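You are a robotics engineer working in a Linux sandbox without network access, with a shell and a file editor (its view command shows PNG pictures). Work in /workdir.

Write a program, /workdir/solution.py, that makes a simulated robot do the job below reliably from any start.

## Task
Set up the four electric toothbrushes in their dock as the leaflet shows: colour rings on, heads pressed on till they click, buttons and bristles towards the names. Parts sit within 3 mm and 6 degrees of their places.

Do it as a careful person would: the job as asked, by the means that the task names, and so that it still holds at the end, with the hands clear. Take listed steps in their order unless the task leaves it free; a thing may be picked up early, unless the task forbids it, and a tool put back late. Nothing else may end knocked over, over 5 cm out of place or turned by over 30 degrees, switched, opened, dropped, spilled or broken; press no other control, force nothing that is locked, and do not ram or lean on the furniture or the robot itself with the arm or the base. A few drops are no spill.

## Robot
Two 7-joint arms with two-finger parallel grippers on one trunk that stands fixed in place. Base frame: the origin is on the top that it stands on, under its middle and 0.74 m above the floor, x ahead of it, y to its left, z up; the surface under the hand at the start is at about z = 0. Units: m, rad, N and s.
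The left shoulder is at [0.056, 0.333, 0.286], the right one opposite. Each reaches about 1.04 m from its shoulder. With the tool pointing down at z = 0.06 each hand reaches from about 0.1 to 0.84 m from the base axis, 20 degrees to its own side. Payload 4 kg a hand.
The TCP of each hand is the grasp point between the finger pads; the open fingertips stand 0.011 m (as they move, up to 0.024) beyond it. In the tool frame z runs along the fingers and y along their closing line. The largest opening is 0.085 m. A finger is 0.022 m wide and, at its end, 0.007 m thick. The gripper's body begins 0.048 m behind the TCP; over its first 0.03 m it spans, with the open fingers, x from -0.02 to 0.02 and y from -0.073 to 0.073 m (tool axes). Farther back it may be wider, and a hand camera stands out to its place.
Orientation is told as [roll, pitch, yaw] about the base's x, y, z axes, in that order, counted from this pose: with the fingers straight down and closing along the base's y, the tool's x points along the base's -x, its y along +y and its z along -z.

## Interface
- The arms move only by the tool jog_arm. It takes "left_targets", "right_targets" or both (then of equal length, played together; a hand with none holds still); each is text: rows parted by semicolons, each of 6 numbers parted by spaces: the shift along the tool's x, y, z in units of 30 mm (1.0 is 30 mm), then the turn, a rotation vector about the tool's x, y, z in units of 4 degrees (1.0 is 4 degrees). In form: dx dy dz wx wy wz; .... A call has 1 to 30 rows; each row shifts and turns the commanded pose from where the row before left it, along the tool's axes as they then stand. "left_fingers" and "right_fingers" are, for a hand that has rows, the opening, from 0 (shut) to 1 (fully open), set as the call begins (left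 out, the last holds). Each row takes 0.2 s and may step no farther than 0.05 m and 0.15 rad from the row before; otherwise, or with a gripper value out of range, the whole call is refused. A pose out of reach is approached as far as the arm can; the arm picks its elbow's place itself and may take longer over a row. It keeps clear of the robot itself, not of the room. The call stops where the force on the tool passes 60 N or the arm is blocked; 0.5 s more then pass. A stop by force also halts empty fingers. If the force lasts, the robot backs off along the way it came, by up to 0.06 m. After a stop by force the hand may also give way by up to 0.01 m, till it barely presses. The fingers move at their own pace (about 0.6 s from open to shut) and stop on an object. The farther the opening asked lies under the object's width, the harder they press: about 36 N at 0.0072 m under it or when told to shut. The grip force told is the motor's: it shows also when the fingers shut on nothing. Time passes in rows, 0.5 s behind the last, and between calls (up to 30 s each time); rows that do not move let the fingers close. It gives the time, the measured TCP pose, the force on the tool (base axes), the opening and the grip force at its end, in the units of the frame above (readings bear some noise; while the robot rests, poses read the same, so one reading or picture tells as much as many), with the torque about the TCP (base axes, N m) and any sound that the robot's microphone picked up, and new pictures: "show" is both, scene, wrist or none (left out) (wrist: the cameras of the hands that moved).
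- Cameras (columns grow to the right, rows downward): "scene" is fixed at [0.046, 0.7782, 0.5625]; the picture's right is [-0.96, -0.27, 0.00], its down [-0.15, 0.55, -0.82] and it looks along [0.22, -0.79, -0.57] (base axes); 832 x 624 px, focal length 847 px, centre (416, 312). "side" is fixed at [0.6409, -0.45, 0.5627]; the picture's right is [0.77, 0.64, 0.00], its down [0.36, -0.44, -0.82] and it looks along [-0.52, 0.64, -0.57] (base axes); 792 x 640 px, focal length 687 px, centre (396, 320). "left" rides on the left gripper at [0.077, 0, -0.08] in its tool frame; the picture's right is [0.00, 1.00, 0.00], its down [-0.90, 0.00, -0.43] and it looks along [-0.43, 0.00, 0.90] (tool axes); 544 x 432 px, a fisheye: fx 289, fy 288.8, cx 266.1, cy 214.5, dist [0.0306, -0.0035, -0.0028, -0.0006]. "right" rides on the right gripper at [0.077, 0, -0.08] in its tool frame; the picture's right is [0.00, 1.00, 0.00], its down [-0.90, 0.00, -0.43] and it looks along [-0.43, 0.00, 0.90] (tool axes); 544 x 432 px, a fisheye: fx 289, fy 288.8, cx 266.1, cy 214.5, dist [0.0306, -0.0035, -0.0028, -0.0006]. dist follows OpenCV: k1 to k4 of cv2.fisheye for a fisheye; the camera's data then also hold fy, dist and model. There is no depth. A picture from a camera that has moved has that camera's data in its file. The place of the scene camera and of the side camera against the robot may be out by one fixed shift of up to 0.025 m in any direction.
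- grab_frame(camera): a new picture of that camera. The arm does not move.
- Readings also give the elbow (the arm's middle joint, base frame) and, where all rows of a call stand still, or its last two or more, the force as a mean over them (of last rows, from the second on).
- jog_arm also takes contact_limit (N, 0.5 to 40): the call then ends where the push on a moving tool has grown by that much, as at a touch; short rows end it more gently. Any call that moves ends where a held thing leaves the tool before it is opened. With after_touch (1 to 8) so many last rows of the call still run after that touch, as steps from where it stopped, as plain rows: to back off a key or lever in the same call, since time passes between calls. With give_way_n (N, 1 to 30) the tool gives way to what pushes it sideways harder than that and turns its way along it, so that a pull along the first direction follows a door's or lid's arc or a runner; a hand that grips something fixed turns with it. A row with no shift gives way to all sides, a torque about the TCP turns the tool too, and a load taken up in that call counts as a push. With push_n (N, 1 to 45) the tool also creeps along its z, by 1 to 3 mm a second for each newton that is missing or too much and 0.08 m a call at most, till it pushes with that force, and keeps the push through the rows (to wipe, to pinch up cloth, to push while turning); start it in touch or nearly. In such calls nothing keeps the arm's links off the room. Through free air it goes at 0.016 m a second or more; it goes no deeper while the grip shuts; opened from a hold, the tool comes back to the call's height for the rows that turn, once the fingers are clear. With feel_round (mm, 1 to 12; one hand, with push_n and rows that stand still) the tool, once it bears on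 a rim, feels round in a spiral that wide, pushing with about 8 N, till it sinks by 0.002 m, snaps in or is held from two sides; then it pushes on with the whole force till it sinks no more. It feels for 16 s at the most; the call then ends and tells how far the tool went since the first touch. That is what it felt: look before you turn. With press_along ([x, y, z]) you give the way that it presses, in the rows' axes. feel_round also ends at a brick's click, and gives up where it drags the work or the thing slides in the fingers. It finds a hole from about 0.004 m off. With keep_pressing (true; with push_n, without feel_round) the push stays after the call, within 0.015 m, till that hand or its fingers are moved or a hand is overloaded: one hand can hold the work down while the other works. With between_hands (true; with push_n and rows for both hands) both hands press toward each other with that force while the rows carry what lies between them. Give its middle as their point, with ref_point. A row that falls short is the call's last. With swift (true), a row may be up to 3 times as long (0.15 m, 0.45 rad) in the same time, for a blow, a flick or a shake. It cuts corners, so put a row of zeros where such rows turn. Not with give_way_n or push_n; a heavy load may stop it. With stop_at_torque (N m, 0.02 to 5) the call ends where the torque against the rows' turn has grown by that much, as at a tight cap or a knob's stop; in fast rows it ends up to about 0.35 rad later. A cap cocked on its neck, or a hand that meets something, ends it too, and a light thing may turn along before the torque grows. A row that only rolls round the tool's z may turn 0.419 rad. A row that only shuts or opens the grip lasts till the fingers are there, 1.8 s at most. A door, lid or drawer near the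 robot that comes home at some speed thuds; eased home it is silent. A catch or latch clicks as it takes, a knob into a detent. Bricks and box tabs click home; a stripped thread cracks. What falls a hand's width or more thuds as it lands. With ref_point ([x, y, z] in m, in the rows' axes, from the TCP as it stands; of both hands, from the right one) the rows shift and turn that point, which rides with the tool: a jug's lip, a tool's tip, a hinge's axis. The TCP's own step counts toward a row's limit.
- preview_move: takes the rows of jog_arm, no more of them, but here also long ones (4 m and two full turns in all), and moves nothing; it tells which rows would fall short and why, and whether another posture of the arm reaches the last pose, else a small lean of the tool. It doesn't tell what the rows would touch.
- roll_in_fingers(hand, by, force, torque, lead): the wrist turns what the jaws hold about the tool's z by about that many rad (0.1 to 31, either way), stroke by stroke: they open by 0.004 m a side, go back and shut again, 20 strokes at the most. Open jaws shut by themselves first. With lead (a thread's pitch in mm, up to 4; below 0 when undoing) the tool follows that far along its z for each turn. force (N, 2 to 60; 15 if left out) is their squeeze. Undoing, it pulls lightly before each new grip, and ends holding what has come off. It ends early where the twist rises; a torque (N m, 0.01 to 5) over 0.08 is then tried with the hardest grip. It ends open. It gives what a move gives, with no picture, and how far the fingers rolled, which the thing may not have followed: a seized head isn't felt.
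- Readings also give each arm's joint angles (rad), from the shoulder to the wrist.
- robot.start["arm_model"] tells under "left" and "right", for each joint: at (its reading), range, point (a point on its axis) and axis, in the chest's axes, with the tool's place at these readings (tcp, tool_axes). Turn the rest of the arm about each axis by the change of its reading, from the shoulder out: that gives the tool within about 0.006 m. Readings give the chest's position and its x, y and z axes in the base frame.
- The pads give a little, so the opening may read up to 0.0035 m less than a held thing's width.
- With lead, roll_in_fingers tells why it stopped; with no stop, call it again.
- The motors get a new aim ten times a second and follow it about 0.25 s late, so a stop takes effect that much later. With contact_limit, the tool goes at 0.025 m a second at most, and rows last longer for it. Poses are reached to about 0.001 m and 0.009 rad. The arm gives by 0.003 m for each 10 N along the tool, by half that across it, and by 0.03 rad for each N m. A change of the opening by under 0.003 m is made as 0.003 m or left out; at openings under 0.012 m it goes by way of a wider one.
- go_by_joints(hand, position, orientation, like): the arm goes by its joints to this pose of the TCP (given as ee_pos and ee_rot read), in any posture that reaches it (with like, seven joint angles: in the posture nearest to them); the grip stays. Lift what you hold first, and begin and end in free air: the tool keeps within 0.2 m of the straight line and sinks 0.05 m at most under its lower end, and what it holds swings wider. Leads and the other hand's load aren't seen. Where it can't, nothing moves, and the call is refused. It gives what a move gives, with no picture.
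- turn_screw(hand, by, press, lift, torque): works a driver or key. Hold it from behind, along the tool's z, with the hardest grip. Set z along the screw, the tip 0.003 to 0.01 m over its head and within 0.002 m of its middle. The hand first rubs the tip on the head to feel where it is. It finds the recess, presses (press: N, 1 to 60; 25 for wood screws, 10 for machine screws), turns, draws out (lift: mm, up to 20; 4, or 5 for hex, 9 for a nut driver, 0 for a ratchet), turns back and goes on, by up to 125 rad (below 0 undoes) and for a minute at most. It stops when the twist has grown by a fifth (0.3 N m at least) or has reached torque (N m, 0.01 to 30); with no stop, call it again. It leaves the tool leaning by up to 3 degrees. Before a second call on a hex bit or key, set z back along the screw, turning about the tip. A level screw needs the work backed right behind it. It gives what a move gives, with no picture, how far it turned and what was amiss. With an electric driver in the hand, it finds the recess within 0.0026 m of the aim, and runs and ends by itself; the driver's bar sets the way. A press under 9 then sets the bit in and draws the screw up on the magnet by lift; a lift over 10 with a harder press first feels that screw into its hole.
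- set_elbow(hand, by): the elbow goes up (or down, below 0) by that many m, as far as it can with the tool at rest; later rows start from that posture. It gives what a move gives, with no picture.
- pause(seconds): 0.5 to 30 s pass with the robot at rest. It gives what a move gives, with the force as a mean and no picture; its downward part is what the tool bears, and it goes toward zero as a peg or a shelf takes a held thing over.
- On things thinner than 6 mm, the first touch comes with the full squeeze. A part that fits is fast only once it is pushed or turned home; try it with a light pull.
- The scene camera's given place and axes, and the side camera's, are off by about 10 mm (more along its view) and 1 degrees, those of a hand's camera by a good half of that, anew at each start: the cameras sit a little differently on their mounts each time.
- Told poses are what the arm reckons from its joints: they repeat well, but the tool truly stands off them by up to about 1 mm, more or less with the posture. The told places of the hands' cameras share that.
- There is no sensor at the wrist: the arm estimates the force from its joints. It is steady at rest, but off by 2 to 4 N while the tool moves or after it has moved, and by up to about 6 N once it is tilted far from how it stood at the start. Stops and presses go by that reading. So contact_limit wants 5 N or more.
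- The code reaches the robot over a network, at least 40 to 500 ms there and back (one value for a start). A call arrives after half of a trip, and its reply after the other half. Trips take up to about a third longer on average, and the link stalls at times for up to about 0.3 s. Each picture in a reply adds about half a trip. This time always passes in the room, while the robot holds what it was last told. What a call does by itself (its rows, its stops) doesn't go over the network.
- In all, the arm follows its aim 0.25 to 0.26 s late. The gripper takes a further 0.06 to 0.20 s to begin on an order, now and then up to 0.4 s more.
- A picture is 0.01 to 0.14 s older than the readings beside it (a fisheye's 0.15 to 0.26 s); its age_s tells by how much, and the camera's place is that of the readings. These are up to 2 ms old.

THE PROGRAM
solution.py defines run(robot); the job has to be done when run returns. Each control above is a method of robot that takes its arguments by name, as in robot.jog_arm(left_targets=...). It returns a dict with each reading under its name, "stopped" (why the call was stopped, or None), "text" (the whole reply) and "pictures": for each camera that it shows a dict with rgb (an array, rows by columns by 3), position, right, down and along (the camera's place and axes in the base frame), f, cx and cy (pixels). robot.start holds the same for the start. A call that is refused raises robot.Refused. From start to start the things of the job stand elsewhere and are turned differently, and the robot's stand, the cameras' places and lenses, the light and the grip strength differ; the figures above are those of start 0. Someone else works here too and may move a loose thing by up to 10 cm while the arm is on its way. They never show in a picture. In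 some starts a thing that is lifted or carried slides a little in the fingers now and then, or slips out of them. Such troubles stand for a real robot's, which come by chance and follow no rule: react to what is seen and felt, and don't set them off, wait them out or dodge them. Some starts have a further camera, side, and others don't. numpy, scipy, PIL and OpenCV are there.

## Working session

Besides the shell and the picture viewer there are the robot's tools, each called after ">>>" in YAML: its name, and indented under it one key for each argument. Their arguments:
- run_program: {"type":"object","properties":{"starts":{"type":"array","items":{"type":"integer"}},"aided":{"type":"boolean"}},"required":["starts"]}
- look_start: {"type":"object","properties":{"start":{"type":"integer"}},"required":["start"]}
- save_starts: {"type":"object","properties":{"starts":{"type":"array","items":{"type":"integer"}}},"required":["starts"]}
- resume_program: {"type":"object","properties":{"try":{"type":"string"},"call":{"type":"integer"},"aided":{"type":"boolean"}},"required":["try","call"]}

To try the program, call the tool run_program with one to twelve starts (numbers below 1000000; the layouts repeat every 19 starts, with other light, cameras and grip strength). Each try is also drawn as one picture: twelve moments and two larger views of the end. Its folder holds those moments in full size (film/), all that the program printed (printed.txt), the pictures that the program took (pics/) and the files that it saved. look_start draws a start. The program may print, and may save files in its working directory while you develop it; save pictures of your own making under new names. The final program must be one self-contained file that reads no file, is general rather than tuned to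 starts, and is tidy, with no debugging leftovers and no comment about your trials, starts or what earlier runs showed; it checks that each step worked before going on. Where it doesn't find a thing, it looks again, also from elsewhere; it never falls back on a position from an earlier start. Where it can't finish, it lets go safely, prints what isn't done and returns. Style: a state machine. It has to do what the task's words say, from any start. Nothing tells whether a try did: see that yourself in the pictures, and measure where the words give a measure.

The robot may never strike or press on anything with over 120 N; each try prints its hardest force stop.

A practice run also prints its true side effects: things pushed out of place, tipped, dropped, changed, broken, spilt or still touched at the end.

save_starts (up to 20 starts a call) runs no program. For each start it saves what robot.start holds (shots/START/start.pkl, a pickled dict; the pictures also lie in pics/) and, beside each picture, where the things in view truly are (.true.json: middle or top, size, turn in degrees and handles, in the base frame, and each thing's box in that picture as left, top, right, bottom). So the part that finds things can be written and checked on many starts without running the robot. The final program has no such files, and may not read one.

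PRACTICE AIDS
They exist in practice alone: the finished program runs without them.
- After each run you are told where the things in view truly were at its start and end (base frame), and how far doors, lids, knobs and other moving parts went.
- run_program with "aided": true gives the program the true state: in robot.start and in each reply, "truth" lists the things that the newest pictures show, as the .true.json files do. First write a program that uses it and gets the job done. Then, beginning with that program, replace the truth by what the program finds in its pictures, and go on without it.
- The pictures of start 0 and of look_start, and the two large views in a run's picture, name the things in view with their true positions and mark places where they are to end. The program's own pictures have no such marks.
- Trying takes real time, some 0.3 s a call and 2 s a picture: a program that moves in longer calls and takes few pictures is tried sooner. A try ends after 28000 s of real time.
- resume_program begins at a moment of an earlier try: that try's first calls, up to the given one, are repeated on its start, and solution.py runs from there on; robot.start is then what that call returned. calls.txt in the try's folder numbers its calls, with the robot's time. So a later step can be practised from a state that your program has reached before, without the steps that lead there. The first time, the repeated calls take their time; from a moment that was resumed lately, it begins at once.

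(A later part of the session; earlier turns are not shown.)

View /workdir/tmp/m1.png

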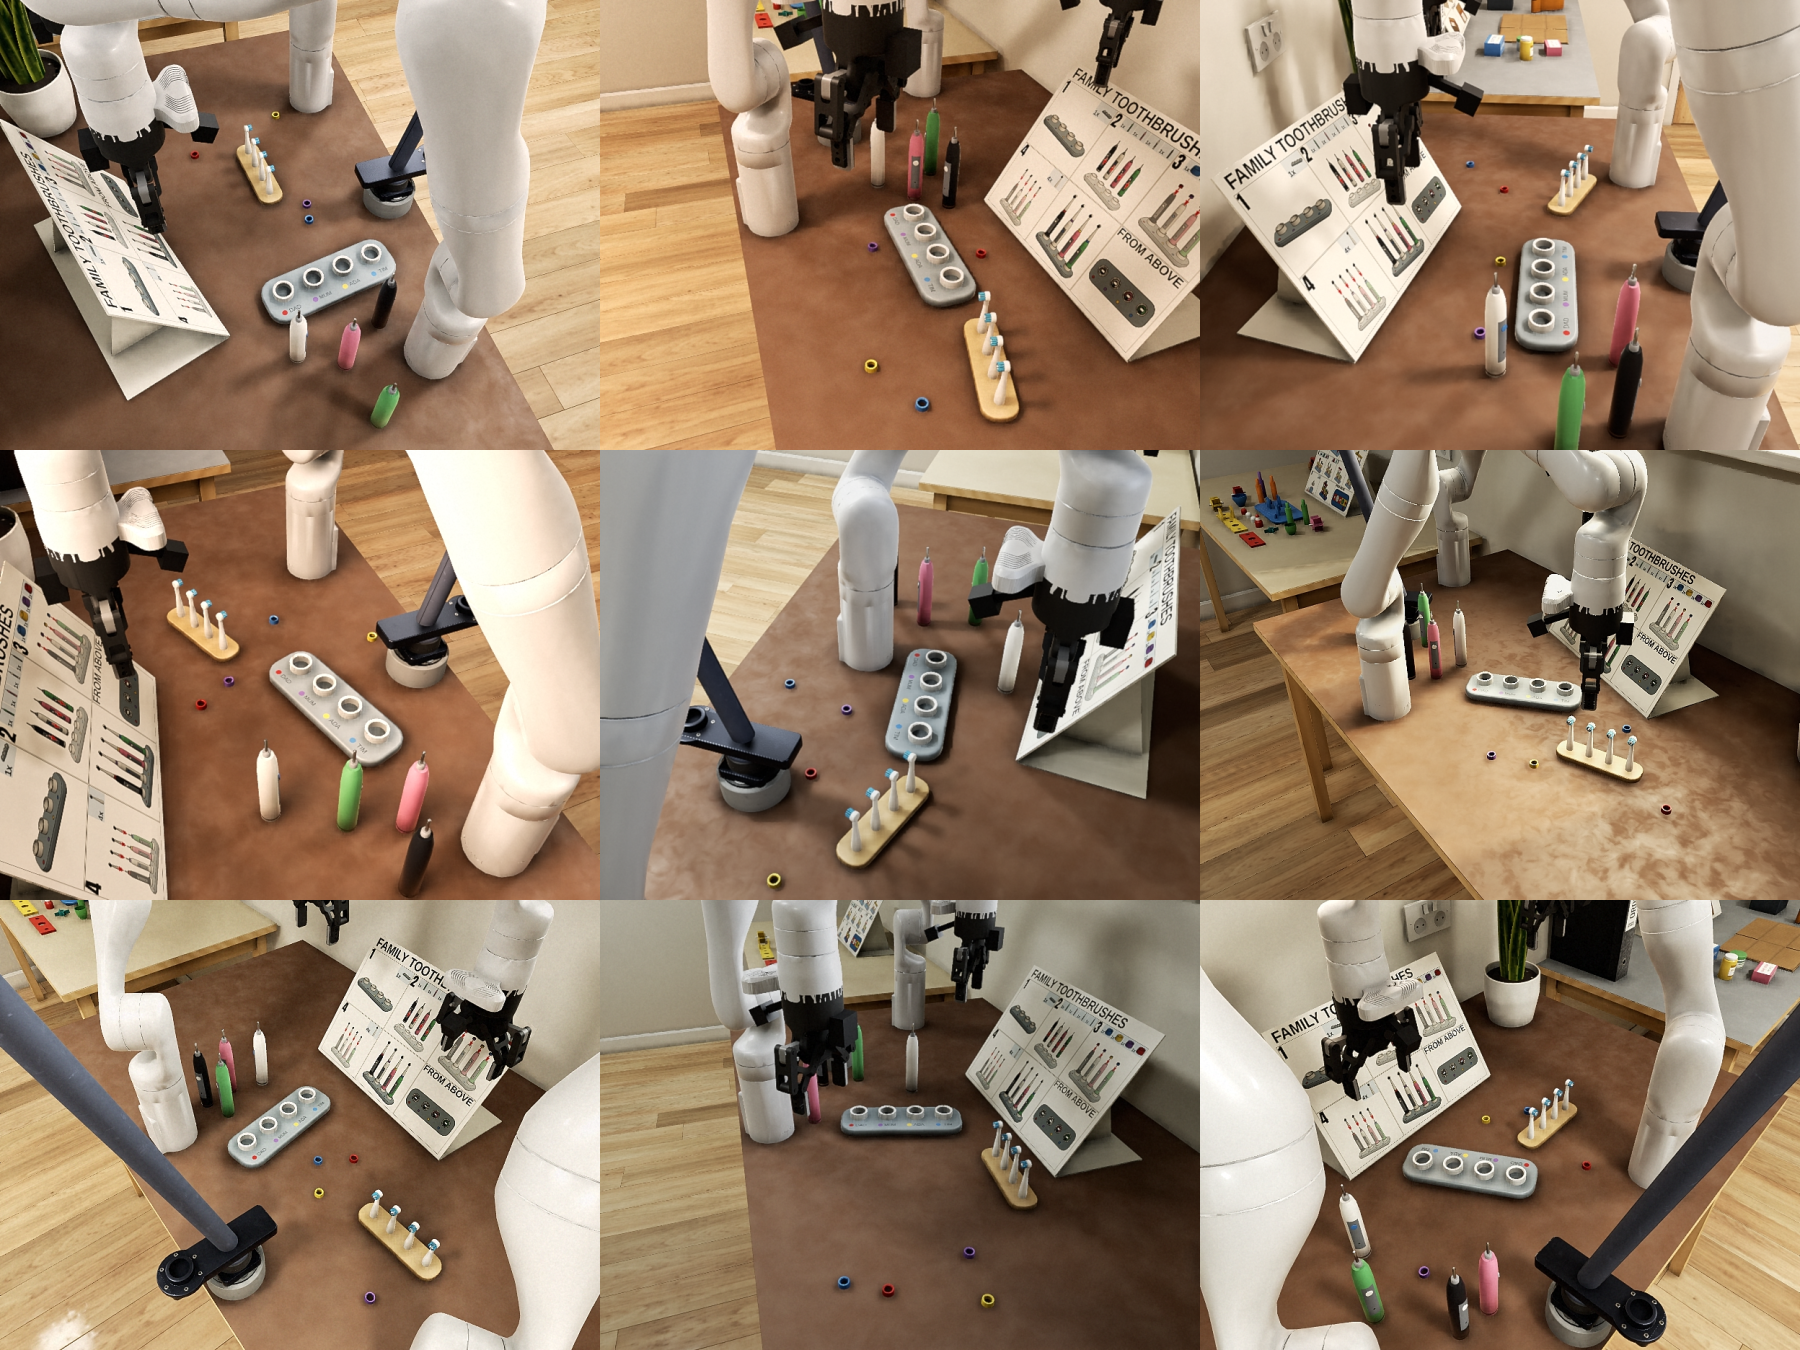

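View /workdir/tmp/m2.png

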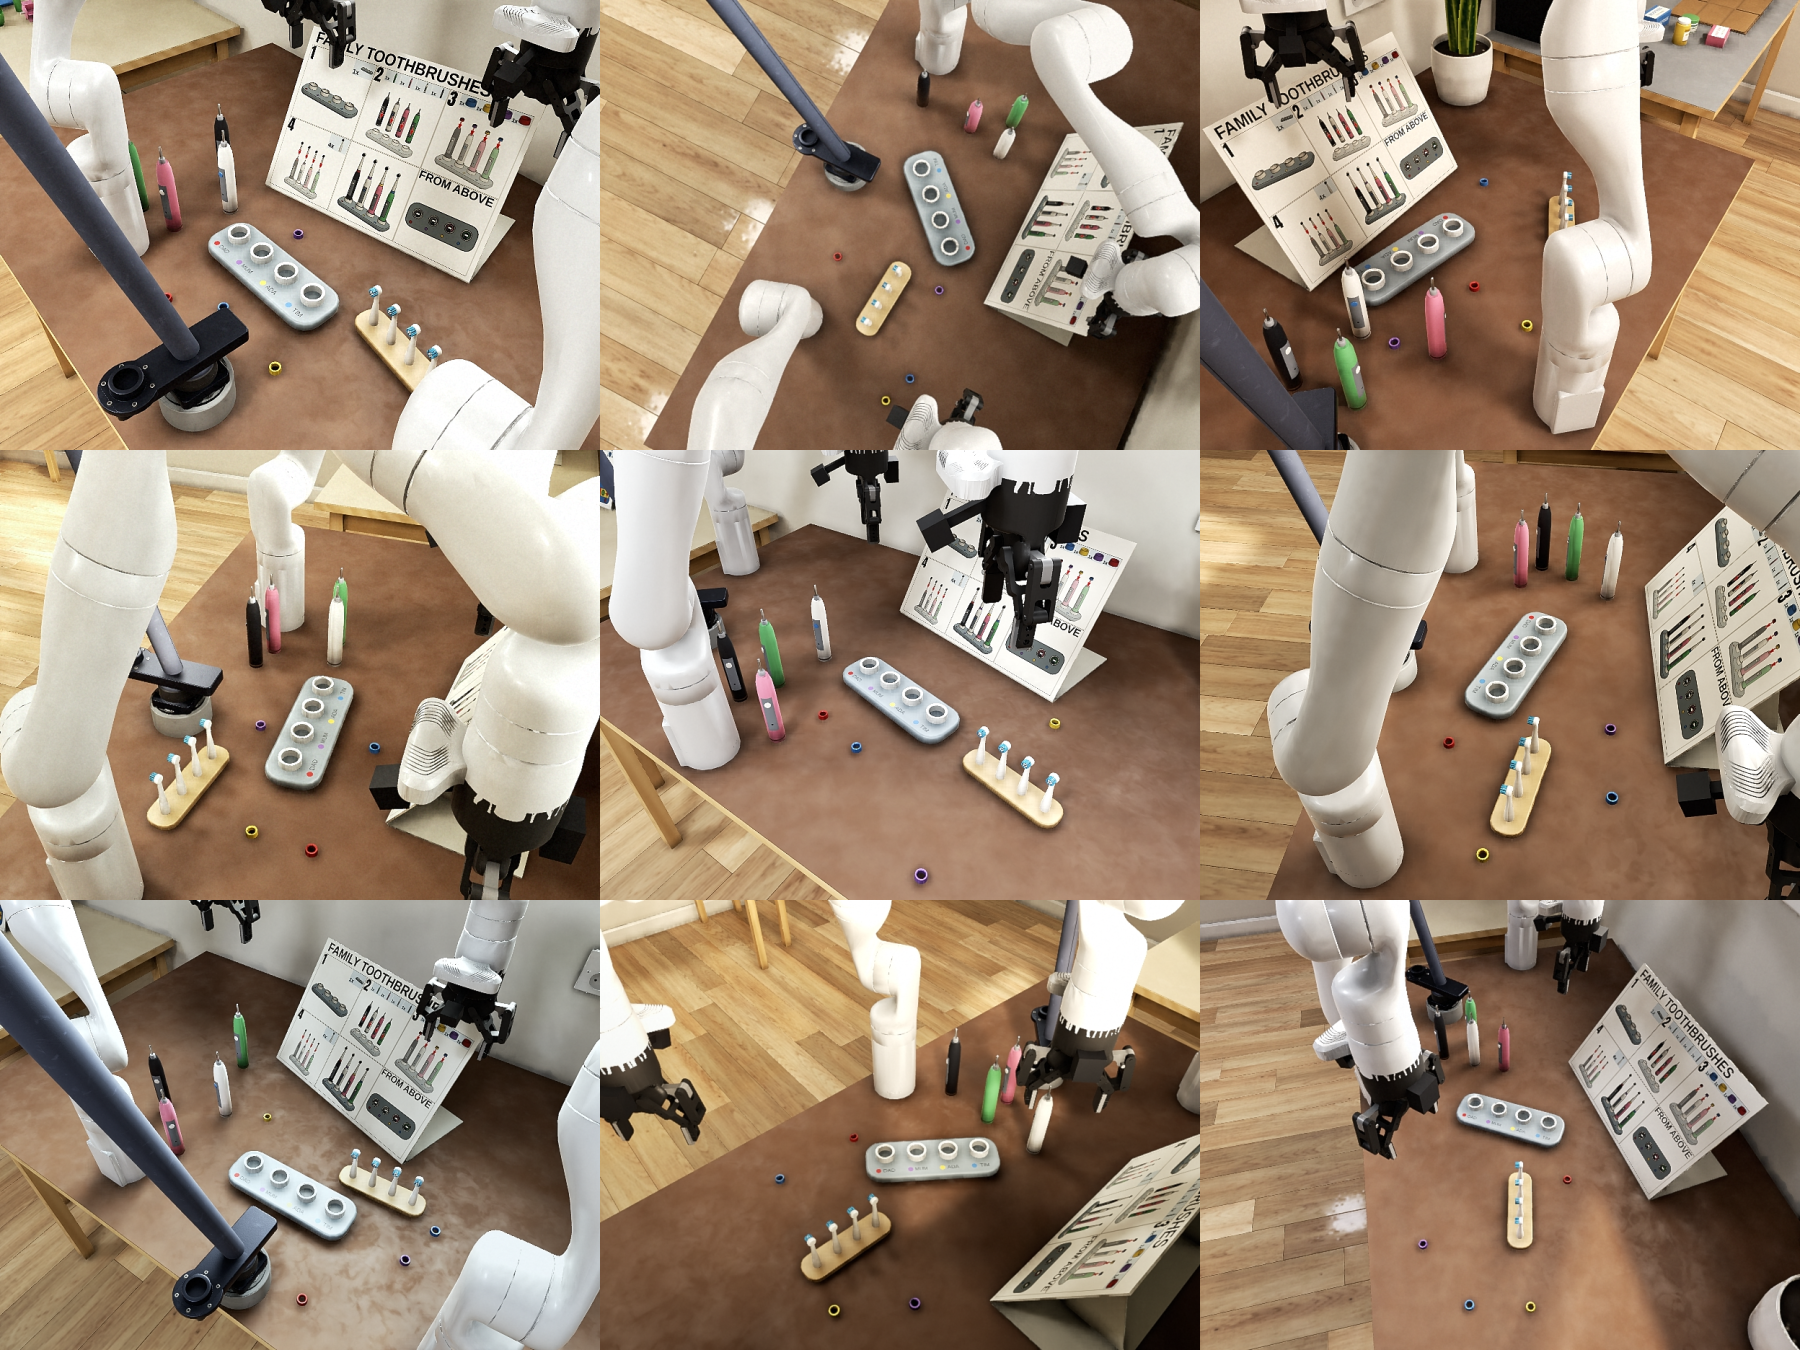

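```bash
cd /workdir; python3 - <<'EOF'
import json,glob,pickle
for s in range(19):
    T={}
    for f in glob.glob(f'shots/{s}/pics/*.true.json'):
        for t in json.load(open(f))['things']:
            T[(t['name'],tuple(t['centre']))]=t
    st=pickle.load(open(f'shots/{s}/start.pkl','rb'))
    print('S',s,st['left_ee_pos'],st['right_ee_pos'],'side' in st['pictures'], st['left_ee_rot'],st['right_ee_rot'])
    o=[]
    for k in sorted(T):
        if 'head' in k[0] and 'holder' not in k[0]: continue
        n=k[0].replace(' toothbrush handle','H').replace(' brush ring','R').replace('toothbrush ','').replace('brush head ','')
        o.append(f"{n}({k[1][0]:.2f},{k[1][1]:.2f}"+(f",{T[k].get('yaw')})" if 'ring' not in k[0] else ')'))
    print('   ',' '.join(o))
import cv2
im=cv2.imread('shots/10/pics/000_scene.png')[30:400,350:750]
cv2.imwrite('tmp/a.png',cv2.resize(im,None,fx=3.5,fy=3.5,interpolation=cv2.INTER_CUBIC))
EOF
```

```text
S 0 [0.425, 0.3392, 0.2621] [0.3759, -0.0127, 0.2553] True [0.0, -0.002, 0.0] [0.0, 0.0, 0.0]
    blackH(0.15,0.42,-41.0) blueR(0.30,0.08) holder(0.21,-0.05,-81.0) greenH(0.38,0.34,-80.0) leaflet(0.59,0.14,-91.0) pinkH(0.15,0.34,-19.0) purpleR(0.24,0.08) redR(0.18,-0.17) dock(0.29,0.23,-171.0) whiteH(0.33,0.35,-123.0) yellowR(0.30,-0.22)
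S 1 [0.4379, 0.1403, 0.3427] [0.5006, -0.2129, 0.2719] True [0.0, 0.0, 0.0] [-0.002, -0.002, -0.002]
    blackH(0.12,0.25,-93.0) blueR(0.17,0.00) holder(0.23,-0.14,-84.0) greenH(0.19,0.41,-72.0) leaflet(0.53,0.03,-72.0) pinkH(0.21,0.30,-52.0) purpleR(0.16,-0.03) redR(0.35,-0.23) snake plant(0.65,-0.44,-90.0) dock(0.18,0.15,-171.0) whiteH(0.28,0.27,-104.0) yellowR(0.15,-0.30)
S 2 [0.5424, -0.0334, 0.2828] [0.3643, -0.5106, 0.3409] True [0.003, 0.0, -0.002] [0.0, 0.0, 0.0]
    blackH(0.33,-0.13,-29.0) blueR(0.47,-0.56) holder(0.53,-0.47,-59.0) greenH(0.25,-0.04,-73.0) leaflet(0.60,-0.15,-42.0) pinkH(0.26,-0.14,25.0) purpleR(0.26,-0.31) redR(0.43,-0.24) dock(0.35,-0.29,-45.0) whiteH(0.17,-0.13,-83.0) yellowR(0.38,-0.54)
S 3 [0.4285, 0.1665, 0.2612] [0.4696, -0.2737, 0.2623] True [0.0, 0.002, 0.0] [0.0, -0.002, -0.002]
    blackH(0.16,0.31,-93.0) blueR(0.41,-0.36) greenH(0.22,0.35,-82.0) leaflet(0.55,0.01,-103.0) ninth socket switch(0.81,-0.35,None) pinkH(0.14,0.20,-28.0) purpleR(0.34,0.16) redR(0.33,-0.25) snake plant(0.65,-0.49,-90.0) dock(0.24,0.07,-91.0) whiteH(0.31,0.23,-126.0) yellowR(0.32,-0.01)
S 4 [0.4572, 0.0499, 0.2625] [0.4248, -0.3396, 0.3155] True [0.0, 0.0, 0.0] [0.0, -0.002, -0.002]
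    blackH(0.20,0.34,-77.0) blueR(0.18,-0.20) holder(0.32,-0.21,-67.0) greenH(0.23,0.23,-84.0) leaflet(0.55,0.06,-100.0) pinkH(0.16,0.26,-74.0) purpleR(0.31,-0.08) redR(0.36,-0.05) snake plant(0.65,-0.49,-90.0) dock(0.17,0.04,108.0) whiteH(0.32,0.18,-96.0) yellowR(0.04,-0.09)
S 5 [0.431, 0.6169, 0.2425] [0.3752, 0.0224, 0.2778] True [0.0, 0.0, 0.0] [0.0, 0.0, 0.0]
    blackH(0.05,0.50,-44.0) blueR(-0.04,0.21) holder(0.20,-0.01,-111.0) greenH(0.23,0.49,-120.0) leaflet(0.47,0.36,-94.0) pinkH(0.13,0.46,-74.0) purpleR(0.07,0.18) redR(0.07,0.04) tenth socket switch(0.71,-0.18,None) dock(0.19,0.23,-84.0) whiteH(0.32,0.32,-118.0) yellowR(0.09,-0.13)
S 6 [0.454, -0.0751, 0.3529] [0.4808, -0.5684, 0.2581] True [0.0, -0.002, 0.0] [0.0, 0.0, 0.0]
    blackH(0.07,-0.20,-48.0) blueR(0.56,-0.34) holder(0.51,-0.45,-22.0) greenH(0.07,-0.06,-25.0) leaflet(0.57,-0.07,-56.0) pinkH(0.13,-0.20,18.0) purpleR(0.30,-0.46) redR(0.63,-0.56) dock(0.34,-0.24,-5.0) whiteH(0.18,-0.14,-81.0) yellowR(0.39,-0.47)
S 7 [0.4296, 0.3334, 0.3353] [0.4588, -0.035, 0.2519] True [0.0, 0.0, 0.002] [0.0, 0.0, 0.002]
    blackH(0.16,0.37,-59.0) blueR(0.25,0.09) holder(0.26,-0.13,-87.0) greenH(0.18,0.32,-111.0) leaflet(0.56,0.15,-94.0) ninth socket switch(0.81,-0.26,None) pinkH(0.23,0.38,-74.0) purpleR(0.15,-0.17) redR(0.31,0.05) dock(0.25,0.21,10.0) whiteH(0.30,0.35,-130.0) yellowR(0.21,0.03)
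S 8 [0.3726, -0.0522, 0.2677] [0.322, -0.4947, 0.2462] True [0.0, 0.0, 0.0] [0.0, 0.0, 0.0]
    blackH(0.04,-0.11,-4.0) blueR(0.40,-0.59) holder(0.55,-0.26,-51.0) greenH(0.10,-0.05,-77.0) leaflet(0.55,0.00,-47.0) pinkH(0.12,-0.26,-44.0) purpleR(0.54,-0.46) redR(0.47,-0.58) dock(0.29,-0.19,28.0) whiteH(0.25,-0.04,-98.0) yellowR(0.60,-0.53)
S 9 [0.3752, 0.0271, 0.2692] [0.4576, -0.474, 0.3089] True [0.0, 0.0, 0.0] [0.0, 0.0, 0.0]
    blackH(0.11,0.14,-86.0) blueR(0.35,-0.31) greenH(0.22,0.20,-106.0) leaflet(0.58,-0.13,-86.0) pinkH(0.11,0.08,-26.0) purpleR(0.22,0.11) redR(0.16,-0.26) snake plant(0.65,-0.59,-90.0) tenth socket switch(0.81,-0.48,None) dock(0.32,-0.09,30.0) whiteH(0.33,0.15,-119.0) yellowR(0.40,-0.23)
S 10 [0.4002, 0.2267, 0.2867] [0.4426, -0.1263, 0.2908] True [0.0, -0.002, 0.002] [0.001, 0.0, 0.0]
    blackH(0.30,0.36,-45.0) blueR(0.11,0.10) holder(0.25,-0.13,-98.0) greenH(0.14,0.40,-112.0) leaflet(0.49,0.12,-78.0) ninth socket switch(0.76,-0.30,None) pinkH(0.15,0.31,-69.0) purpleR(0.30,0.16) redR(0.06,0.17) dock(0.21,0.11,-88.0) whiteH(0.26,0.29,-83.0) yellowR(0.10,-0.03)
S 11 [0.5399, -0.064, 0.2853] [0.3984, -0.3701, 0.3467] True [0.0, 0.0, 0.0] [0.0, -0.002, 0.0]
    blackH(0.08,0.21,-106.0) blueR(0.32,-0.34) greenH(0.28,0.26,-108.0) leaflet(0.49,0.08,-91.0) ninth socket switch(0.76,-0.41,None) pinkH(0.20,0.21,-65.0) purpleR(0.29,-0.15) redR(0.07,-0.18) tenth socket switch(0.76,-0.43,None) dock(0.22,0.01,136.0) whiteH(0.28,0.18,-136.0) yellowR(0.30,-0.40)
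S 12 [0.3749, -0.0309, 0.3425] [0.4467, -0.4816, 0.2473] True [-0.002, 0.0, 0.0] [0.0, 0.0, 0.0]
    blackH(0.16,0.05,-32.0) blueR(0.57,-0.30) holder(0.41,-0.43,-15.0) greenH(0.11,-0.04,-27.0) leaflet(0.55,-0.04,-44.0) pinkH(0.17,-0.16,7.0) purpleR(0.20,-0.10) redR(0.29,-0.24) dock(0.38,-0.14,125.0) whiteH(0.23,-0.05,-92.0) yellowR(0.20,-0.31)
S 13 [0.4515, 0.0858, 0.2641] [0.4856, -0.3458, 0.266] True [0.0, 0.002, 0.002] [0.0, 0.0, 0.002]
    blackH(0.06,0.17,-100.0) blueR(0.33,0.03) greenH(0.19,0.29,-125.0) leaflet(0.50,0.09,-98.0) ninth socket switch(0.71,-0.35,None) pinkH(0.08,0.23,-46.0) purpleR(0.14,0.02) redR(0.29,-0.18) snake plant(0.55,-0.49,-90.0) dock(0.22,0.04,91.0) whiteH(0.20,0.23,-111.0) yellowR(0.20,-0.18)
S 14 [0.3727, -0.0536, 0.2452] [0.4648, -0.5064, 0.3272] True [0.0, -0.002, -0.002] [-0.005, 0.0, 0.004]
    blackH(0.10,-0.21,2.0) blueR(0.30,-0.38) holder(0.52,-0.50,-57.0) greenH(0.17,-0.18,-67.0) leaflet(0.63,-0.10,-58.0) pinkH(0.17,-0.32,-3.0) purpleR(0.36,-0.61) redR(0.25,-0.29) dock(0.39,-0.27,-57.0) whiteH(0.26,-0.12,-35.0) yellowR(0.64,-0.38)
S 15 [0.5376, 0.08, 0.3485] [0.4829, -0.3994, 0.2465] True [0.0, 0.0, 0.0] [0.003, 0.0, 0.0]
    blackH(0.24,0.33,-68.0) blueR(0.38,-0.20) greenH(0.30,0.30,-94.0) leaflet(0.55,0.08,-88.0) pinkH(0.20,0.27,-68.0) purpleR(0.38,-0.08) redR(0.13,-0.14) snake plant(0.65,-0.49,-90.0) tenth socket switch(0.81,-0.39,None) dock(0.22,0.04,-112.0) whiteH(0.38,0.25,-105.0) yellowR(0.21,-0.31)
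S 16 [0.4218, 0.3431, 0.333] [0.4422, -0.1253, 0.2599] True [0.0, -0.002, 0.0] [0.0, 0.002, -0.001]
    blackH(0.22,0.39,-59.0) blueR(0.26,-0.23) holder(0.28,-0.11,-86.0) greenH(0.42,0.34,-94.0) leaflet(0.52,0.06,-107.0) ninth socket switch(0.81,-0.30,None) pinkH(0.14,0.28,-33.0) purpleR(0.18,-0.21) redR(0.03,-0.10) dock(0.18,0.03,-89.0) whiteH(0.28,0.27,-115.0) yellowR(0.32,0.18)
S 17 [0.3712, -0.0579, 0.272] [0.4673, -0.6127, 0.2626] True [0.0, 0.0, -0.002] [-0.002, 0.0, -0.002]
    blackH(0.07,-0.20,4.0) blueR(0.34,-0.52) holder(0.47,-0.37,-46.0) greenH(0.15,-0.13,-75.0) leaflet(0.46,0.08,-43.0) pinkH(0.09,-0.08,26.0) purpleR(0.56,-0.25) redR(0.23,-0.40) dock(0.28,-0.24,99.0) whiteH(0.23,-0.04,-35.0) yellowR(0.58,-0.38)
S 18 [0.376, -0.0062, 0.2681] [0.3829, -0.5403, 0.3527] True [0.0, 0.0, 0.0] [0.0, 0.0, 0.0]
    blackH(0.10,-0.14,-34.0) blueR(0.52,-0.63) holder(0.50,-0.42,-59.0) greenH(0.14,-0.06,-43.0) leaflet(0.61,-0.05,-39.0) pinkH(0.26,-0.10,-24.0) purpleR(0.38,-0.58) redR(0.55,-0.30) dock(0.36,-0.24,13.0) whiteH(0.18,-0.12,-88.0) yellowR(0.61,-0.57)
```

View /workdir/tmp/a.png

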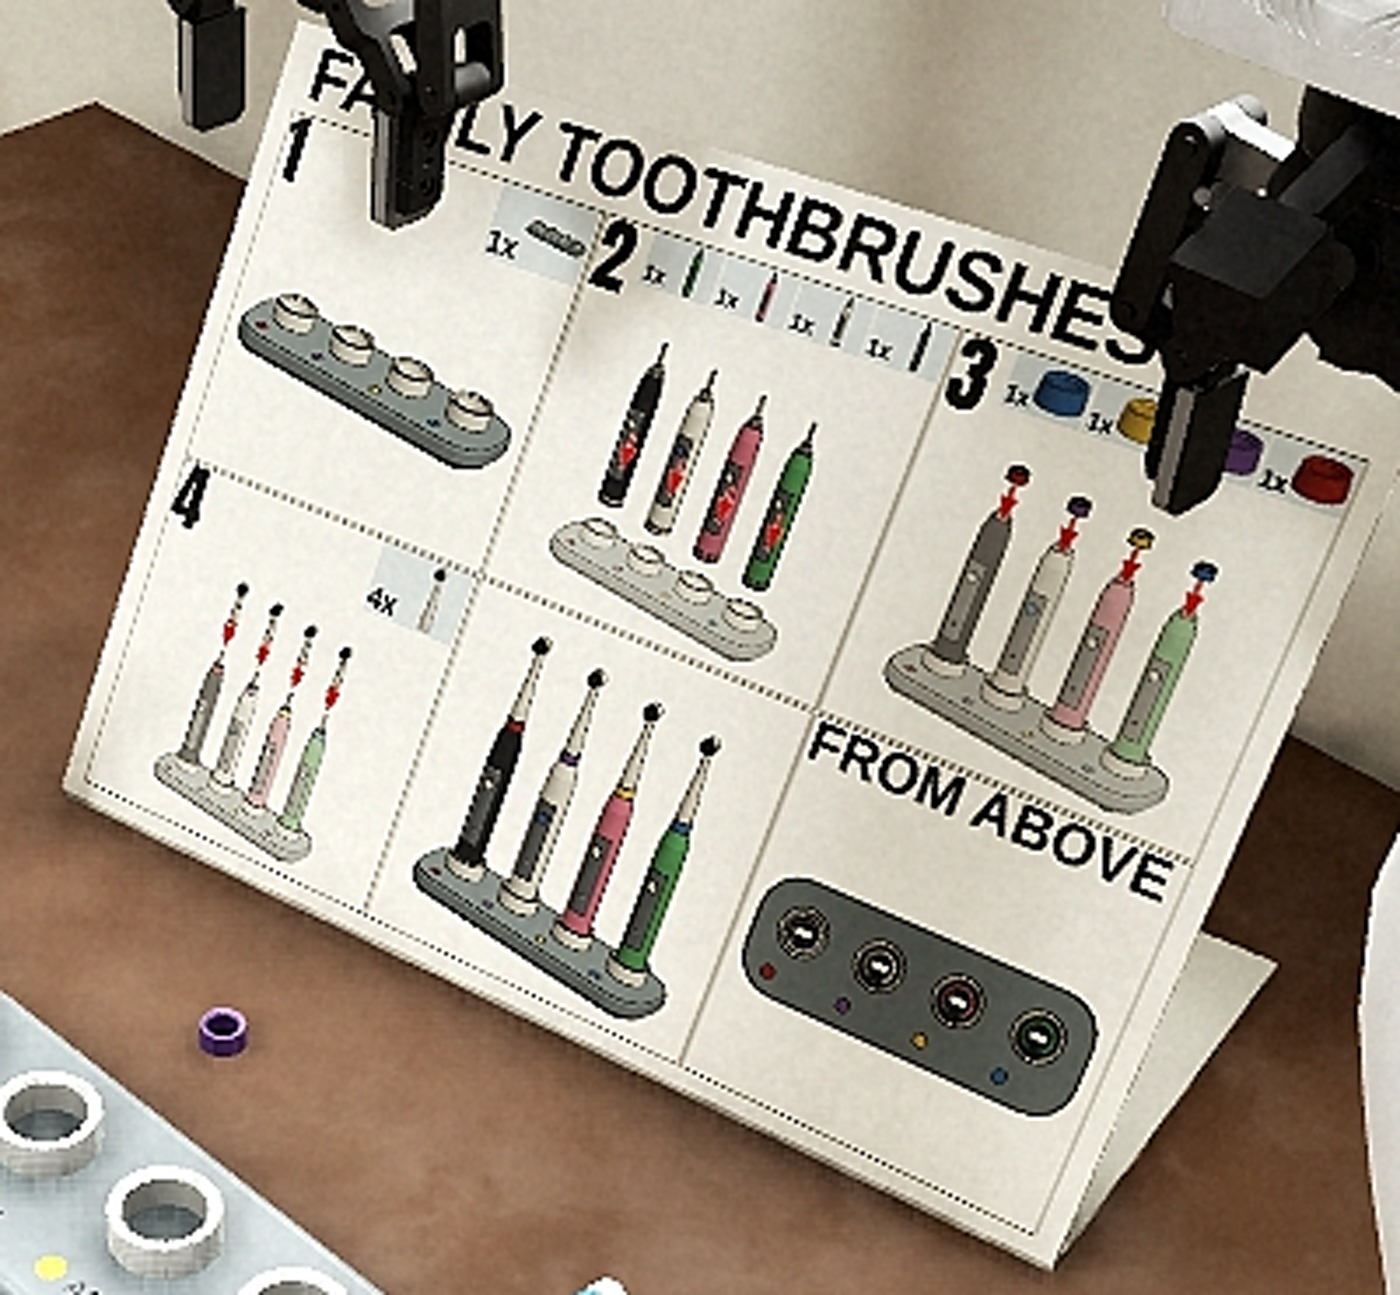

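```bash
cd /workdir; mkdir -p dev; cat > dev/lib0.py <<'EOF'
import numpy as np, math, json, pickle, os, time
from scipy.spatial.transform import Rotation as Rot
R0=np.diag([-1.,1.,-1.])
def Rz(a): return Rot.from_rotvec([0,0,a]).as_matrix()
def Ry(a): return Rot.from_rotvec([0,a,0]).as_matrix()
def Rx(a): return Rot.from_rotvec([a,0,0]).as_matrix()
def rpy(r): return Rot.from_euler('xyz',r).as_matrix()@R0
def tool(yaw,pitch=0):
    # degrees; pitch>0: fingers point forward (+x turned by yaw)
    return Rz(math.radians(yaw))@Ry(-math.radians(pitch))@R0
class Bot:
    def __init__(s,robot):
        s.r=robot; s.last=dict(robot.start); s.n=0; s.log=[]
    def pose(s,h): return np.array(s.last[h+'_ee_pos']),rpy(s.last[h+'_ee_rot'])
    def rows(s,h,p,R,step=0.045,ast=0.14,start=None):
        p0,Ra=start or s.pose(h)
        rv=Rot.from_matrix(Ra.T@R).as_rotvec()
        n=max(1,math.ceil(np.linalg.norm(p-p0)/step),math.ceil(np.linalg.norm(rv)/ast))
        out=[];Rc=Ra
        for i in range(n):
            d=Rc.T@(p-p0)/n
            out.append(np.r_[d/0.03,np.degrees(rv/n)/4]); Rc=Rc@Rot.from_rotvec(rv/n).as_matrix()
        return out
    def txt(s,rows): return '; '.join(' '.join(f'{v:.5f}' for v in r) for r in rows)
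    def upd(s,o):
        s.last.update(o); return o
    def move(s,h,p,R,step=0.045,fingers=None,**kw):
        rows=s.rows(h,np.array(p,float),R,step)
        if fingers is not None: kw[h+'_fingers']=fingers
        for i in range(0,len(rows),30):
            o=s.upd(s.r.jog_arm(**{h+'_targets':s.txt(rows[i:i+30])},**kw))
            if o['stopped']: print('STOP',o['stopped']); break
        pe,Re=s.pose(h)
        print(f"move {h} {np.round(p,3)} err {np.round((pe-p)*1000,1)} ang {np.degrees(Rot.from_matrix(Re.T@R).magnitude()):.2f} q {o[h+'_joint angles']} F {o[h+'_force']} w {o[h+'_width']} t {o['t']}")
        return o
    def grip(s,h,w,n=4):
        o=s.upd(s.r.jog_arm(**{h+'_targets':'; '.join(['0 0 0 0 0 0']*n),h+'_fingers':min(1,w/0.085)}))
        print('grip',h,w,o[h+'_width'],o[h+'_grasp_force'],o[h+'_force'])
        return o
    def preview(s,h,p,R):
        return s.r.preview_move(**{h+'_targets':s.txt(s.rows(h,np.array(p,float),R,0.5,1.0))})
    def snap(s,cam,tag=''):
        o=s.r.grab_frame(camera=cam)
        pic=dict(o['pictures'][cam]); pic['tag']=tag; pic['cam']=cam
        pic['read']={k:v for k,v in s.last.items() if k not in('pictures','text','truth','arm_model')}
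        pic['truth']=o.get('truth')
        s.log.append(pic); return pic
    def save(s,name='log.pkl'): pickle.dump(s.log,open(name,'wb'))
EOF
cat > solution.py <<'EOF'
import sys, os
def run(robot):
    print(os.getcwd(), os.listdir('.'), os.path.exists('/workdir/dev/lib0.py'), os.cpu_count(), sys.version)
    print([m for m in dir(robot) if not m.startswith('_')])
    sys.path.insert(0,'/workdir/dev')
    from lib0 import Bot, tool, np
    b=Bot(robot)
    print(robot.start.get('truth')[:2])
    o=b.preview('left',[0.151,0.335,0.3],tool(0)); print(o)
    o=b.preview('right',[0.151,0.335,0.13],tool(90)); print(o)
    o=b.preview('right',[0.3,-0.1,0.2],tool(20)); print(o)
    o=b.move('right',[0.3,-0.1,0.2],tool(20)); print(o['text'])
    o=robot.grab_frame(camera='right'); print({k:v for k,v in o.items() if k not in('pictures','truth')})
    o=robot.pause(seconds=0.5); print(o['text'])
    o=b.move('right',[0.3,-0.1,0.2],tool(20))
    o=b.move('right',[0.3,-0.1,0.2],tool(20))
    b.snap('right')
    b.save()
EOF
```

```text
(no output)
```

>>> run_program:
  starts: [0]
  aided: true

```text
start 0: the program ran to its end; ended at 5 s after 9 calls; force stops 0; side effects: none; picture: runs/002_start0/film.png
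truly, at the start (base frame, m): toothbrush dock middle [0.289, 0.225, 0.017], turned -171.0 degrees; black toothbrush handle middle [0.152, 0.419, 0.085], turned -41.0 degrees; red brush ring middle [0.183, -0.172, 0.004], turned 162.0 degrees; white toothbrush handle middle [0.328, 0.351, 0.085], turned -123.0 degrees; purple brush ring middle [0.242, 0.081, 0.004], turned 161.0 degrees; pink toothbrush handle middle [0.151, 0.335, 0.085], turned -19.0 degrees; yellow brush ring middle [0.298, -0.219, 0.004], turned 1.0 degrees; green toothbrush handle middle [0.38, 0.344, 0.085], turned -80.0 degrees; blue brush ring middle [0.303, 0.082, 0.004], turned 50.0 degrees; fresh brush head middle [0.197, 0.012, 0.05], turned -81.0 degrees; fresh brush head middle [0.203, -0.028, 0.05], turned -81.0 degrees; fresh brush head middle [0.209, -0.067, 0.05], turned -81.0 degrees; fresh brush head middle [0.215, -0.107, 0.05], turned -81.0 degrees; brush head holder middle [0.208, -0.047, 0.014], turned -81.0 degrees; leaflet middle [0.594, 0.145, 0.133], turned -91.0 degrees
truly, at the end (base frame, m): toothbrush dock middle [0.289, 0.225, 0.017], turned -171.0 degrees; black toothbrush handle middle [0.152, 0.419, 0.085], turned -41.0 degrees; red brush ring middle [0.183, -0.172, 0.004], turned 162.0 degrees; white toothbrush handle middle [0.328, 0.351, 0.085], turned -123.0 degrees; purple brush ring middle [0.242, 0.081, 0.004], turned 161.0 degrees; pink toothbrush handle middle [0.151, 0.335, 0.085], turned -19.0 degrees; yellow brush ring middle [0.298, -0.219, 0.004], turned 1.0 degrees; green toothbrush handle middle [0.38, 0.344, 0.085], turned -80.0 degrees; blue brush ring middle [0.303, 0.082, 0.004], turned 50.0 degrees; fresh brush head middle [0.197,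 0.012, 0.05], turned -81.0 degrees; fresh brush head middle [0.203, -0.028, 0.05], turned -81.0 degrees; fresh brush head middle [0.209, -0.067, 0.05], turned -81.0 degrees; fresh brush head middle [0.215, -0.107, 0.05], turned -81.0 degrees; brush head holder middle [0.208, -0.047, 0.014], turned -81.0 degrees; leaflet middle [0.594, 0.145, 0.133], turned -91.0 degrees
.014, 0.018, 0.077], 'yaw': -81.0, 'tilt': 0, 'foot_top_z': [0.012, 0.089]}, {'name': 'fresh brush head', 'centre': [0.215, -0.107, 0.05], 'size': [0.014, 0.018, 0.077], 'yaw': -81.0, 'tilt': 0, 'foot_top_z': [0.012, 0.089]}, {'name': 'brush head holder', 'centre': [0.208, -0.047, 0.014], 'size': [0.17, 0.05, 0.028], 'yaw': -81.0, 'tilt': 0, 'foot_top_z': [0.0, 0.028]}, {'name': 'leaflet', 'centre': [0.594, 0.145, 0.133], 'size': [0.42, 0.193, 0.265], 'yaw': -91.0, 'tilt': 0, 'foot_top_z': [0.0, 0.265]}], 'pictures': {}}
move right [ 0.3 -0.1  0.2] err [-0.1 -0.5  0. ] ang 0.16 q [0.641, 0.199, -0.14, 2.019, 0.035, 0.925, 2.693] F [0.6, 0.3, 0.7] w 0.0852 t 1.8
t: 1.8
left_ee_pos: [0.425, 0.339, 0.2621]
left_ee_rot: [0.0, -0.002, 0.0]
left_force: [-0.2, 0.1, 0.2]
left_torque: [0.0, -0.02, 0.0]
left_width: 0.0852
left_grasp_force: 0.1
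left_joint angles: [-0.949, 0.497, -1.344, 1.777, 0.506, 1.279, 2.62]
left_elbow: [0.1651, 0.4949, 0.6591]
right_ee_pos: [0.2999, -0.1005, 0.2]
right_ee_rot: [0.0, -0.002, 0.351]
right_force: [0.6, 0.3, 0.7]
right_torque: [0.05, -0.12, -0.03]
right_width: 0.0852
right_grasp_force: 0.2
right_joint angles: [0.641, 0.199, -0.14, 2.019, 0.035, 0.925, 2.693]
right_elbow: [0.1292, -0.2849, 0.699]
right joints allow a turn about the tool's z of: [6.283, -0.349]
chest position: [-0.0001, 0.0, 0.2858]
chest axes: [[1.0, -0.0001, 0.0], [0.0001, 1.0, 0.0], [0.0, 0.0, 1.0]]
{'stopped': None, 'text': 'taken', 'taken': ''}
t: 3.0
left_ee_pos: [0.425, 0.3391, 0.2621]
left_ee_rot: [0.0, -0.002, 0.0]
left_force: [-0.1, 0.2, 0.1]
left_mean force: [-0.18, 0.17, 0.07]
left_torque: [-0.04, 0.0, 0.0]
left_width: 0.0852
left_grasp_force: 0.1
left_joint angles: [-0.949, 0.497, -1.344, 1.777, 0.506, 1.279, 2.62]
left_elbow: [0.1651, 0.4949, 0.6591]
right_ee_pos: [0.3002, -0.1002, 0.1999]
right_ee_rot: [-0.002, 0.0, 0.349]
right_force: [0.7, 0.3, 0.5]
right_mean force: [0.66, 0.31, 0.46]
right_torque: [0.03, -0.1, -0.02]
right_width: 0.0852
right_grasp_force: 0.1
right_joint angles: [0.642, 0.201, -0.14, 2.018, 0.035, 0.927, 2.691]
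right_elbow: [0.1299, -0.285, 0.698]
chest position: [-0.0001, 0.0, 0.2858]
chest axes: [[1.0, 0.0, 0.0], [0.0, 1.0, 0.0], [0.0, 0.0, 1.0]]
move right [ 0.3 -0.1  0.2] err [ 0.2 -0.1  0. ] ang 0.11 q [0.642, 0.201, -0.14, 2.018, 0.035, 0.927, 2.691] F [0.6, 0.3, 0.5] w 0.0852 t 3.7
move right [ 0.3 -0.1  0.2] err [-0.2  0.6  0.3] ang 0.11 q [0.644, 0.201, -0.141, 2.016, 0.037, 0.927, 2.688] F [0.2, -0.4, 0.1] w 0.0852 t 4.5
```

```bash
cd /workdir; ls runs/* | head -30; cut -c1-900 runs/002_start0/printed.txt | head -8; cat runs/002_start0/calls.txt | cut -c1-200
```

```text
calls.txt
film
film.png
log.pkl
pics
printed.txt
solution.py
/workdir/runs/002_start0 ['.link', 'solution.py', 'printed.txt', 'pics'] True 2 3.13.15 (main, Aug  5 2026, 12:25:43) [GCC 15.3.0]
['Refused', 'start']
[{'name': 'toothbrush dock', 'centre': [0.289, 0.225, 0.017], 'size': [0.255, 0.09, 0.034], 'yaw': -171.0, 'tilt': 0, 'foot_top_z': [0.0, 0.034]}, {'name': 'black toothbrush handle', 'centre': [0.152, 0.419, 0.085], 'size': [0.027, 0.027, 0.17], 'yaw': -41.0, 'tilt': 0, 'foot_top_z': [0.0, 0.17]}]
{'stopped': None, 'text': 'every row is in reach', 'every row is in reach': '', 'truth': [{'name': 'toothbrush dock', 'centre': [0.289, 0.225, 0.017], 'size': [0.255, 0.09, 0.034], 'yaw': -171.0, 'tilt': 0, 'foot_top_z': [0.0, 0.034]}, {'name': 'black toothbrush handle', 'centre': [0.152, 0.419, 0.085], 'size': [0.027, 0.027, 0.17], 'yaw': -41.0, 'tilt': 0, 'foot_top_z': [0.0, 0.17]}, {'name': 'red brush ring', 'centre': [0.183, -0.172, 0.004], 'size': [0.018, 0.017, 0.008], 'yaw': 162.0, 'tilt': 0, 'foot_top_z': [0.0, 0.008]}, {'name': 'white toothbrush handle', 'centre': [0.328, 0.351, 0.085], 'size': [0.027, 0.027, 0.17], 'yaw': -123.0, 'tilt': 0, 'foot_top_z': [0.0, 0.17]}, {'name': 'purple brush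 ring', 'centre': [0.242, 0.081, 0.004], 'size': [0.018, 0.017, 0.008], 'yaw': 161.0, 'tilt': 0, 'foot_top_z': [0.0, 0.008]}, {'name': 'pink toothbrush handle', 'centre': [0.151, 0.335, 0.085
{'stopped': None, 'text': "right hand would fall short: row 2 (row 2: the arm would meet the robot's body; short by 0.065 m and 0.244 rad; no clear posture reaches the last pose from here)", 'right hand would fall short': "row 2 (row 2: the arm would meet the robot's body; short by 0.065 m and 0.244 rad; no clear posture reaches the last pose from here)", 'truth': [{'name': 'toothbrush dock', 'centre': [0.289, 0.225, 0.017], 'size': [0.255, 0.09, 0.034], 'yaw': -171.0, 'tilt': 0, 'foot_top_z': [0.0, 0.034]}, {'name': 'black toothbrush handle', 'centre': [0.152, 0.419, 0.085], 'size': [0.027, 0.027, 0.17], 'yaw': -41.0, 'tilt': 0, 'foot_top_z': [0.0, 0.17]}, {'name': 'red brush ring', 'centre': [0.183, -0.172, 0.004], 'size': [0.018, 0.017, 0.008], 'yaw': 162.0, 'tilt': 0, 'foot_top_z': [0.0, 0.008]}, {'name': 'white toothbrush handle', 'centre': [0.328, 0.351, 0.085], 'size': [0.027, 0.0
{'stopped': None, 'text': 'every row is in reach', 'every row is in reach': '', 'truth': [{'name': 'toothbrush dock', 'centre': [0.289, 0.225, 0.017], 'size': [0.255, 0.09, 0.034], 'yaw': -171.0, 'tilt': 0, 'foot_top_z': [0.0, 0.034]}, {'name': 'black toothbrush handle', 'centre': [0.152, 0.419, 0.085], 'size': [0.027, 0.027, 0.17], 'yaw': -41.0, 'tilt': 0, 'foot_top_z': [0.0, 0.17]}, {'name': 'red brush ring', 'centre': [0.183, -0.172, 0.004], 'size': [0.018, 0.017, 0.008], 'yaw': 162.0, 'tilt': 0, 'foot_top_z': [0.0, 0.008]}, {'name': 'white toothbrush handle', 'centre': [0.328, 0.351, 0.085], 'size': [0.027, 0.027, 0.17], 'yaw': -123.0, 'tilt': 0, 'foot_top_z': [0.0, 0.17]}, {'name': 'purple brush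 ring', 'centre': [0.242, 0.081, 0.004], 'size': [0.018, 0.017, 0.008], 'yaw': 161.0, 'tilt': 0, 'foot_top_z': [0.0, 0.008]}, {'name': 'pink toothbrush handle', 'centre': [0.151, 0.335, 0.085
move right [ 0.3 -0.1  0.2] err [-0.1 -0.5  0. ] ang 0.16 q [0.641, 0.199, -0.14, 2.019, 0.035, 0.925, 2.693] F [0.6, 0.3, 0.7] w 0.0852 t 1.8
t: 1.8
1 0.3 s preview_move
2 0.4 s preview_move
3 0.5 s preview_move
4 1.8 s jog_arm
5 1.9 s grab_frame
6 3.0 s pause
7 3.7 s jog_arm
8 4.5 s jog_arm
9 4.6 s grab_frame
```

```bash
cd /workdir; python3 - <<'EOF'
s=open('dev/lib0.py').read()
s=s.replace("s.n=0; s.log=[]","s.n=0; s.log=[]; s.cmd={h:s.pose(h) for h in('left','right')}")
s=s.replace("p0,Ra=start or s.pose(h)","p0,Ra=start or s.cmd[h]")
s=s.replace("        pe,Re=s.pose(h)\n","        pe,Re=s.pose(h)\n        s.cmd[h]=(pe,Re) if o['stopped'] else (np.array(p,float),R)\n")
s=s.replace("return s.r.preview_move(**{h+'_targets':s.txt(s.rows(h,np.array(p,float),R,0.5,1.0))})","return s.r.preview_move(**{h+'_targets':s.txt(s.rows(h,np.array(p,float),R,0.5,1.0))})['text']")
s+='''
CAMP=np.array([0.077,0,-0.08]); CAMA=np.array([-0.43,0,0.903])
def view(target,yaw,pitch,dist,up=0.0):
    R=tool(yaw,pitch)
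    a=R@Ry(math.radians(up))@CAMA
    c=np.array(target)-a*dist
    return c-R@CAMP,R
'''
open('dev/lib0.py','w').write(s)
EOF
cat > solution.py <<'EOF'
import sys, os
sys.path.insert(0,'/workdir/dev')
from lib0 import *
def run(robot):
    b=Bot(robot)
    def shot(h,p,R,tag):
        t=b.preview(h,p,R)
        if 'every' not in t: print(tag,t); return
        b.move(h,p,R); b.upd(robot.pause(seconds=0.5)); b.snap(h,tag)
    b.move('left',[0.33,0.55,0.35],tool(0))
    # right arm: dock
    for yaw,pitch,d in [(0,0,0.25),(0,-25,0.2),(60,0,0.22),(90,0,0.2),(90,20,0.2),(90,-25,0.22),(130,0,0.22)]:
        shot('right',*view([0.289,0.2,0.03],yaw,pitch,d,10),f'dock{yaw}_{pitch}')
    b.move('right',[0.3,0.08,0.25],tool(90))
    for yaw,pitch,z in [(90,0,0.1),(0,0,0.1),(0,0,0.05)]:
        shot('right',np.array([0.31,0.08,z]),tool(yaw,pitch),f'ring{yaw}_{z}')
    b.move('right',[0.3,0.05,0.25],tool(0))
    for yaw,pitch,d in [(9,0,0.16),(9,-25,0.16),(99,0,0.16),(99,25,0.14),(150,30,0.14),(189,30,0.14),(189,45,0.13)]:
        p,R=view([0.206,-0.047,0.06] if yaw!=99 else [0.215,-0.107,0.06],yaw,pitch,d,10)
        shot('right',p,R,f'heads{yaw}_{pitch}')
    b.move('right',b.cmd['right'][0]+[0,0,0.15],b.cmd['right'][1])
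    b.move('right',[0.3,-0.3,0.3],tool(90))
    for yaw,pitch,d,z in [(0,0,0.16,0.14),(-30,-25,0.16,0.15),(-60,20,0.16,0.12),(-90,35,0.18,0.11),(-90,50,0.16,0.1),(-60,50,0.16,0.1)]:
        p,R=view([0.34,0.351,z],yaw,pitch,d,5)
        shot('left',p,R,f'white{yaw}_{pitch}')
    b.snap('scene'); b.snap('side')
    b.save()
EOF
```

```text
(no output)
```

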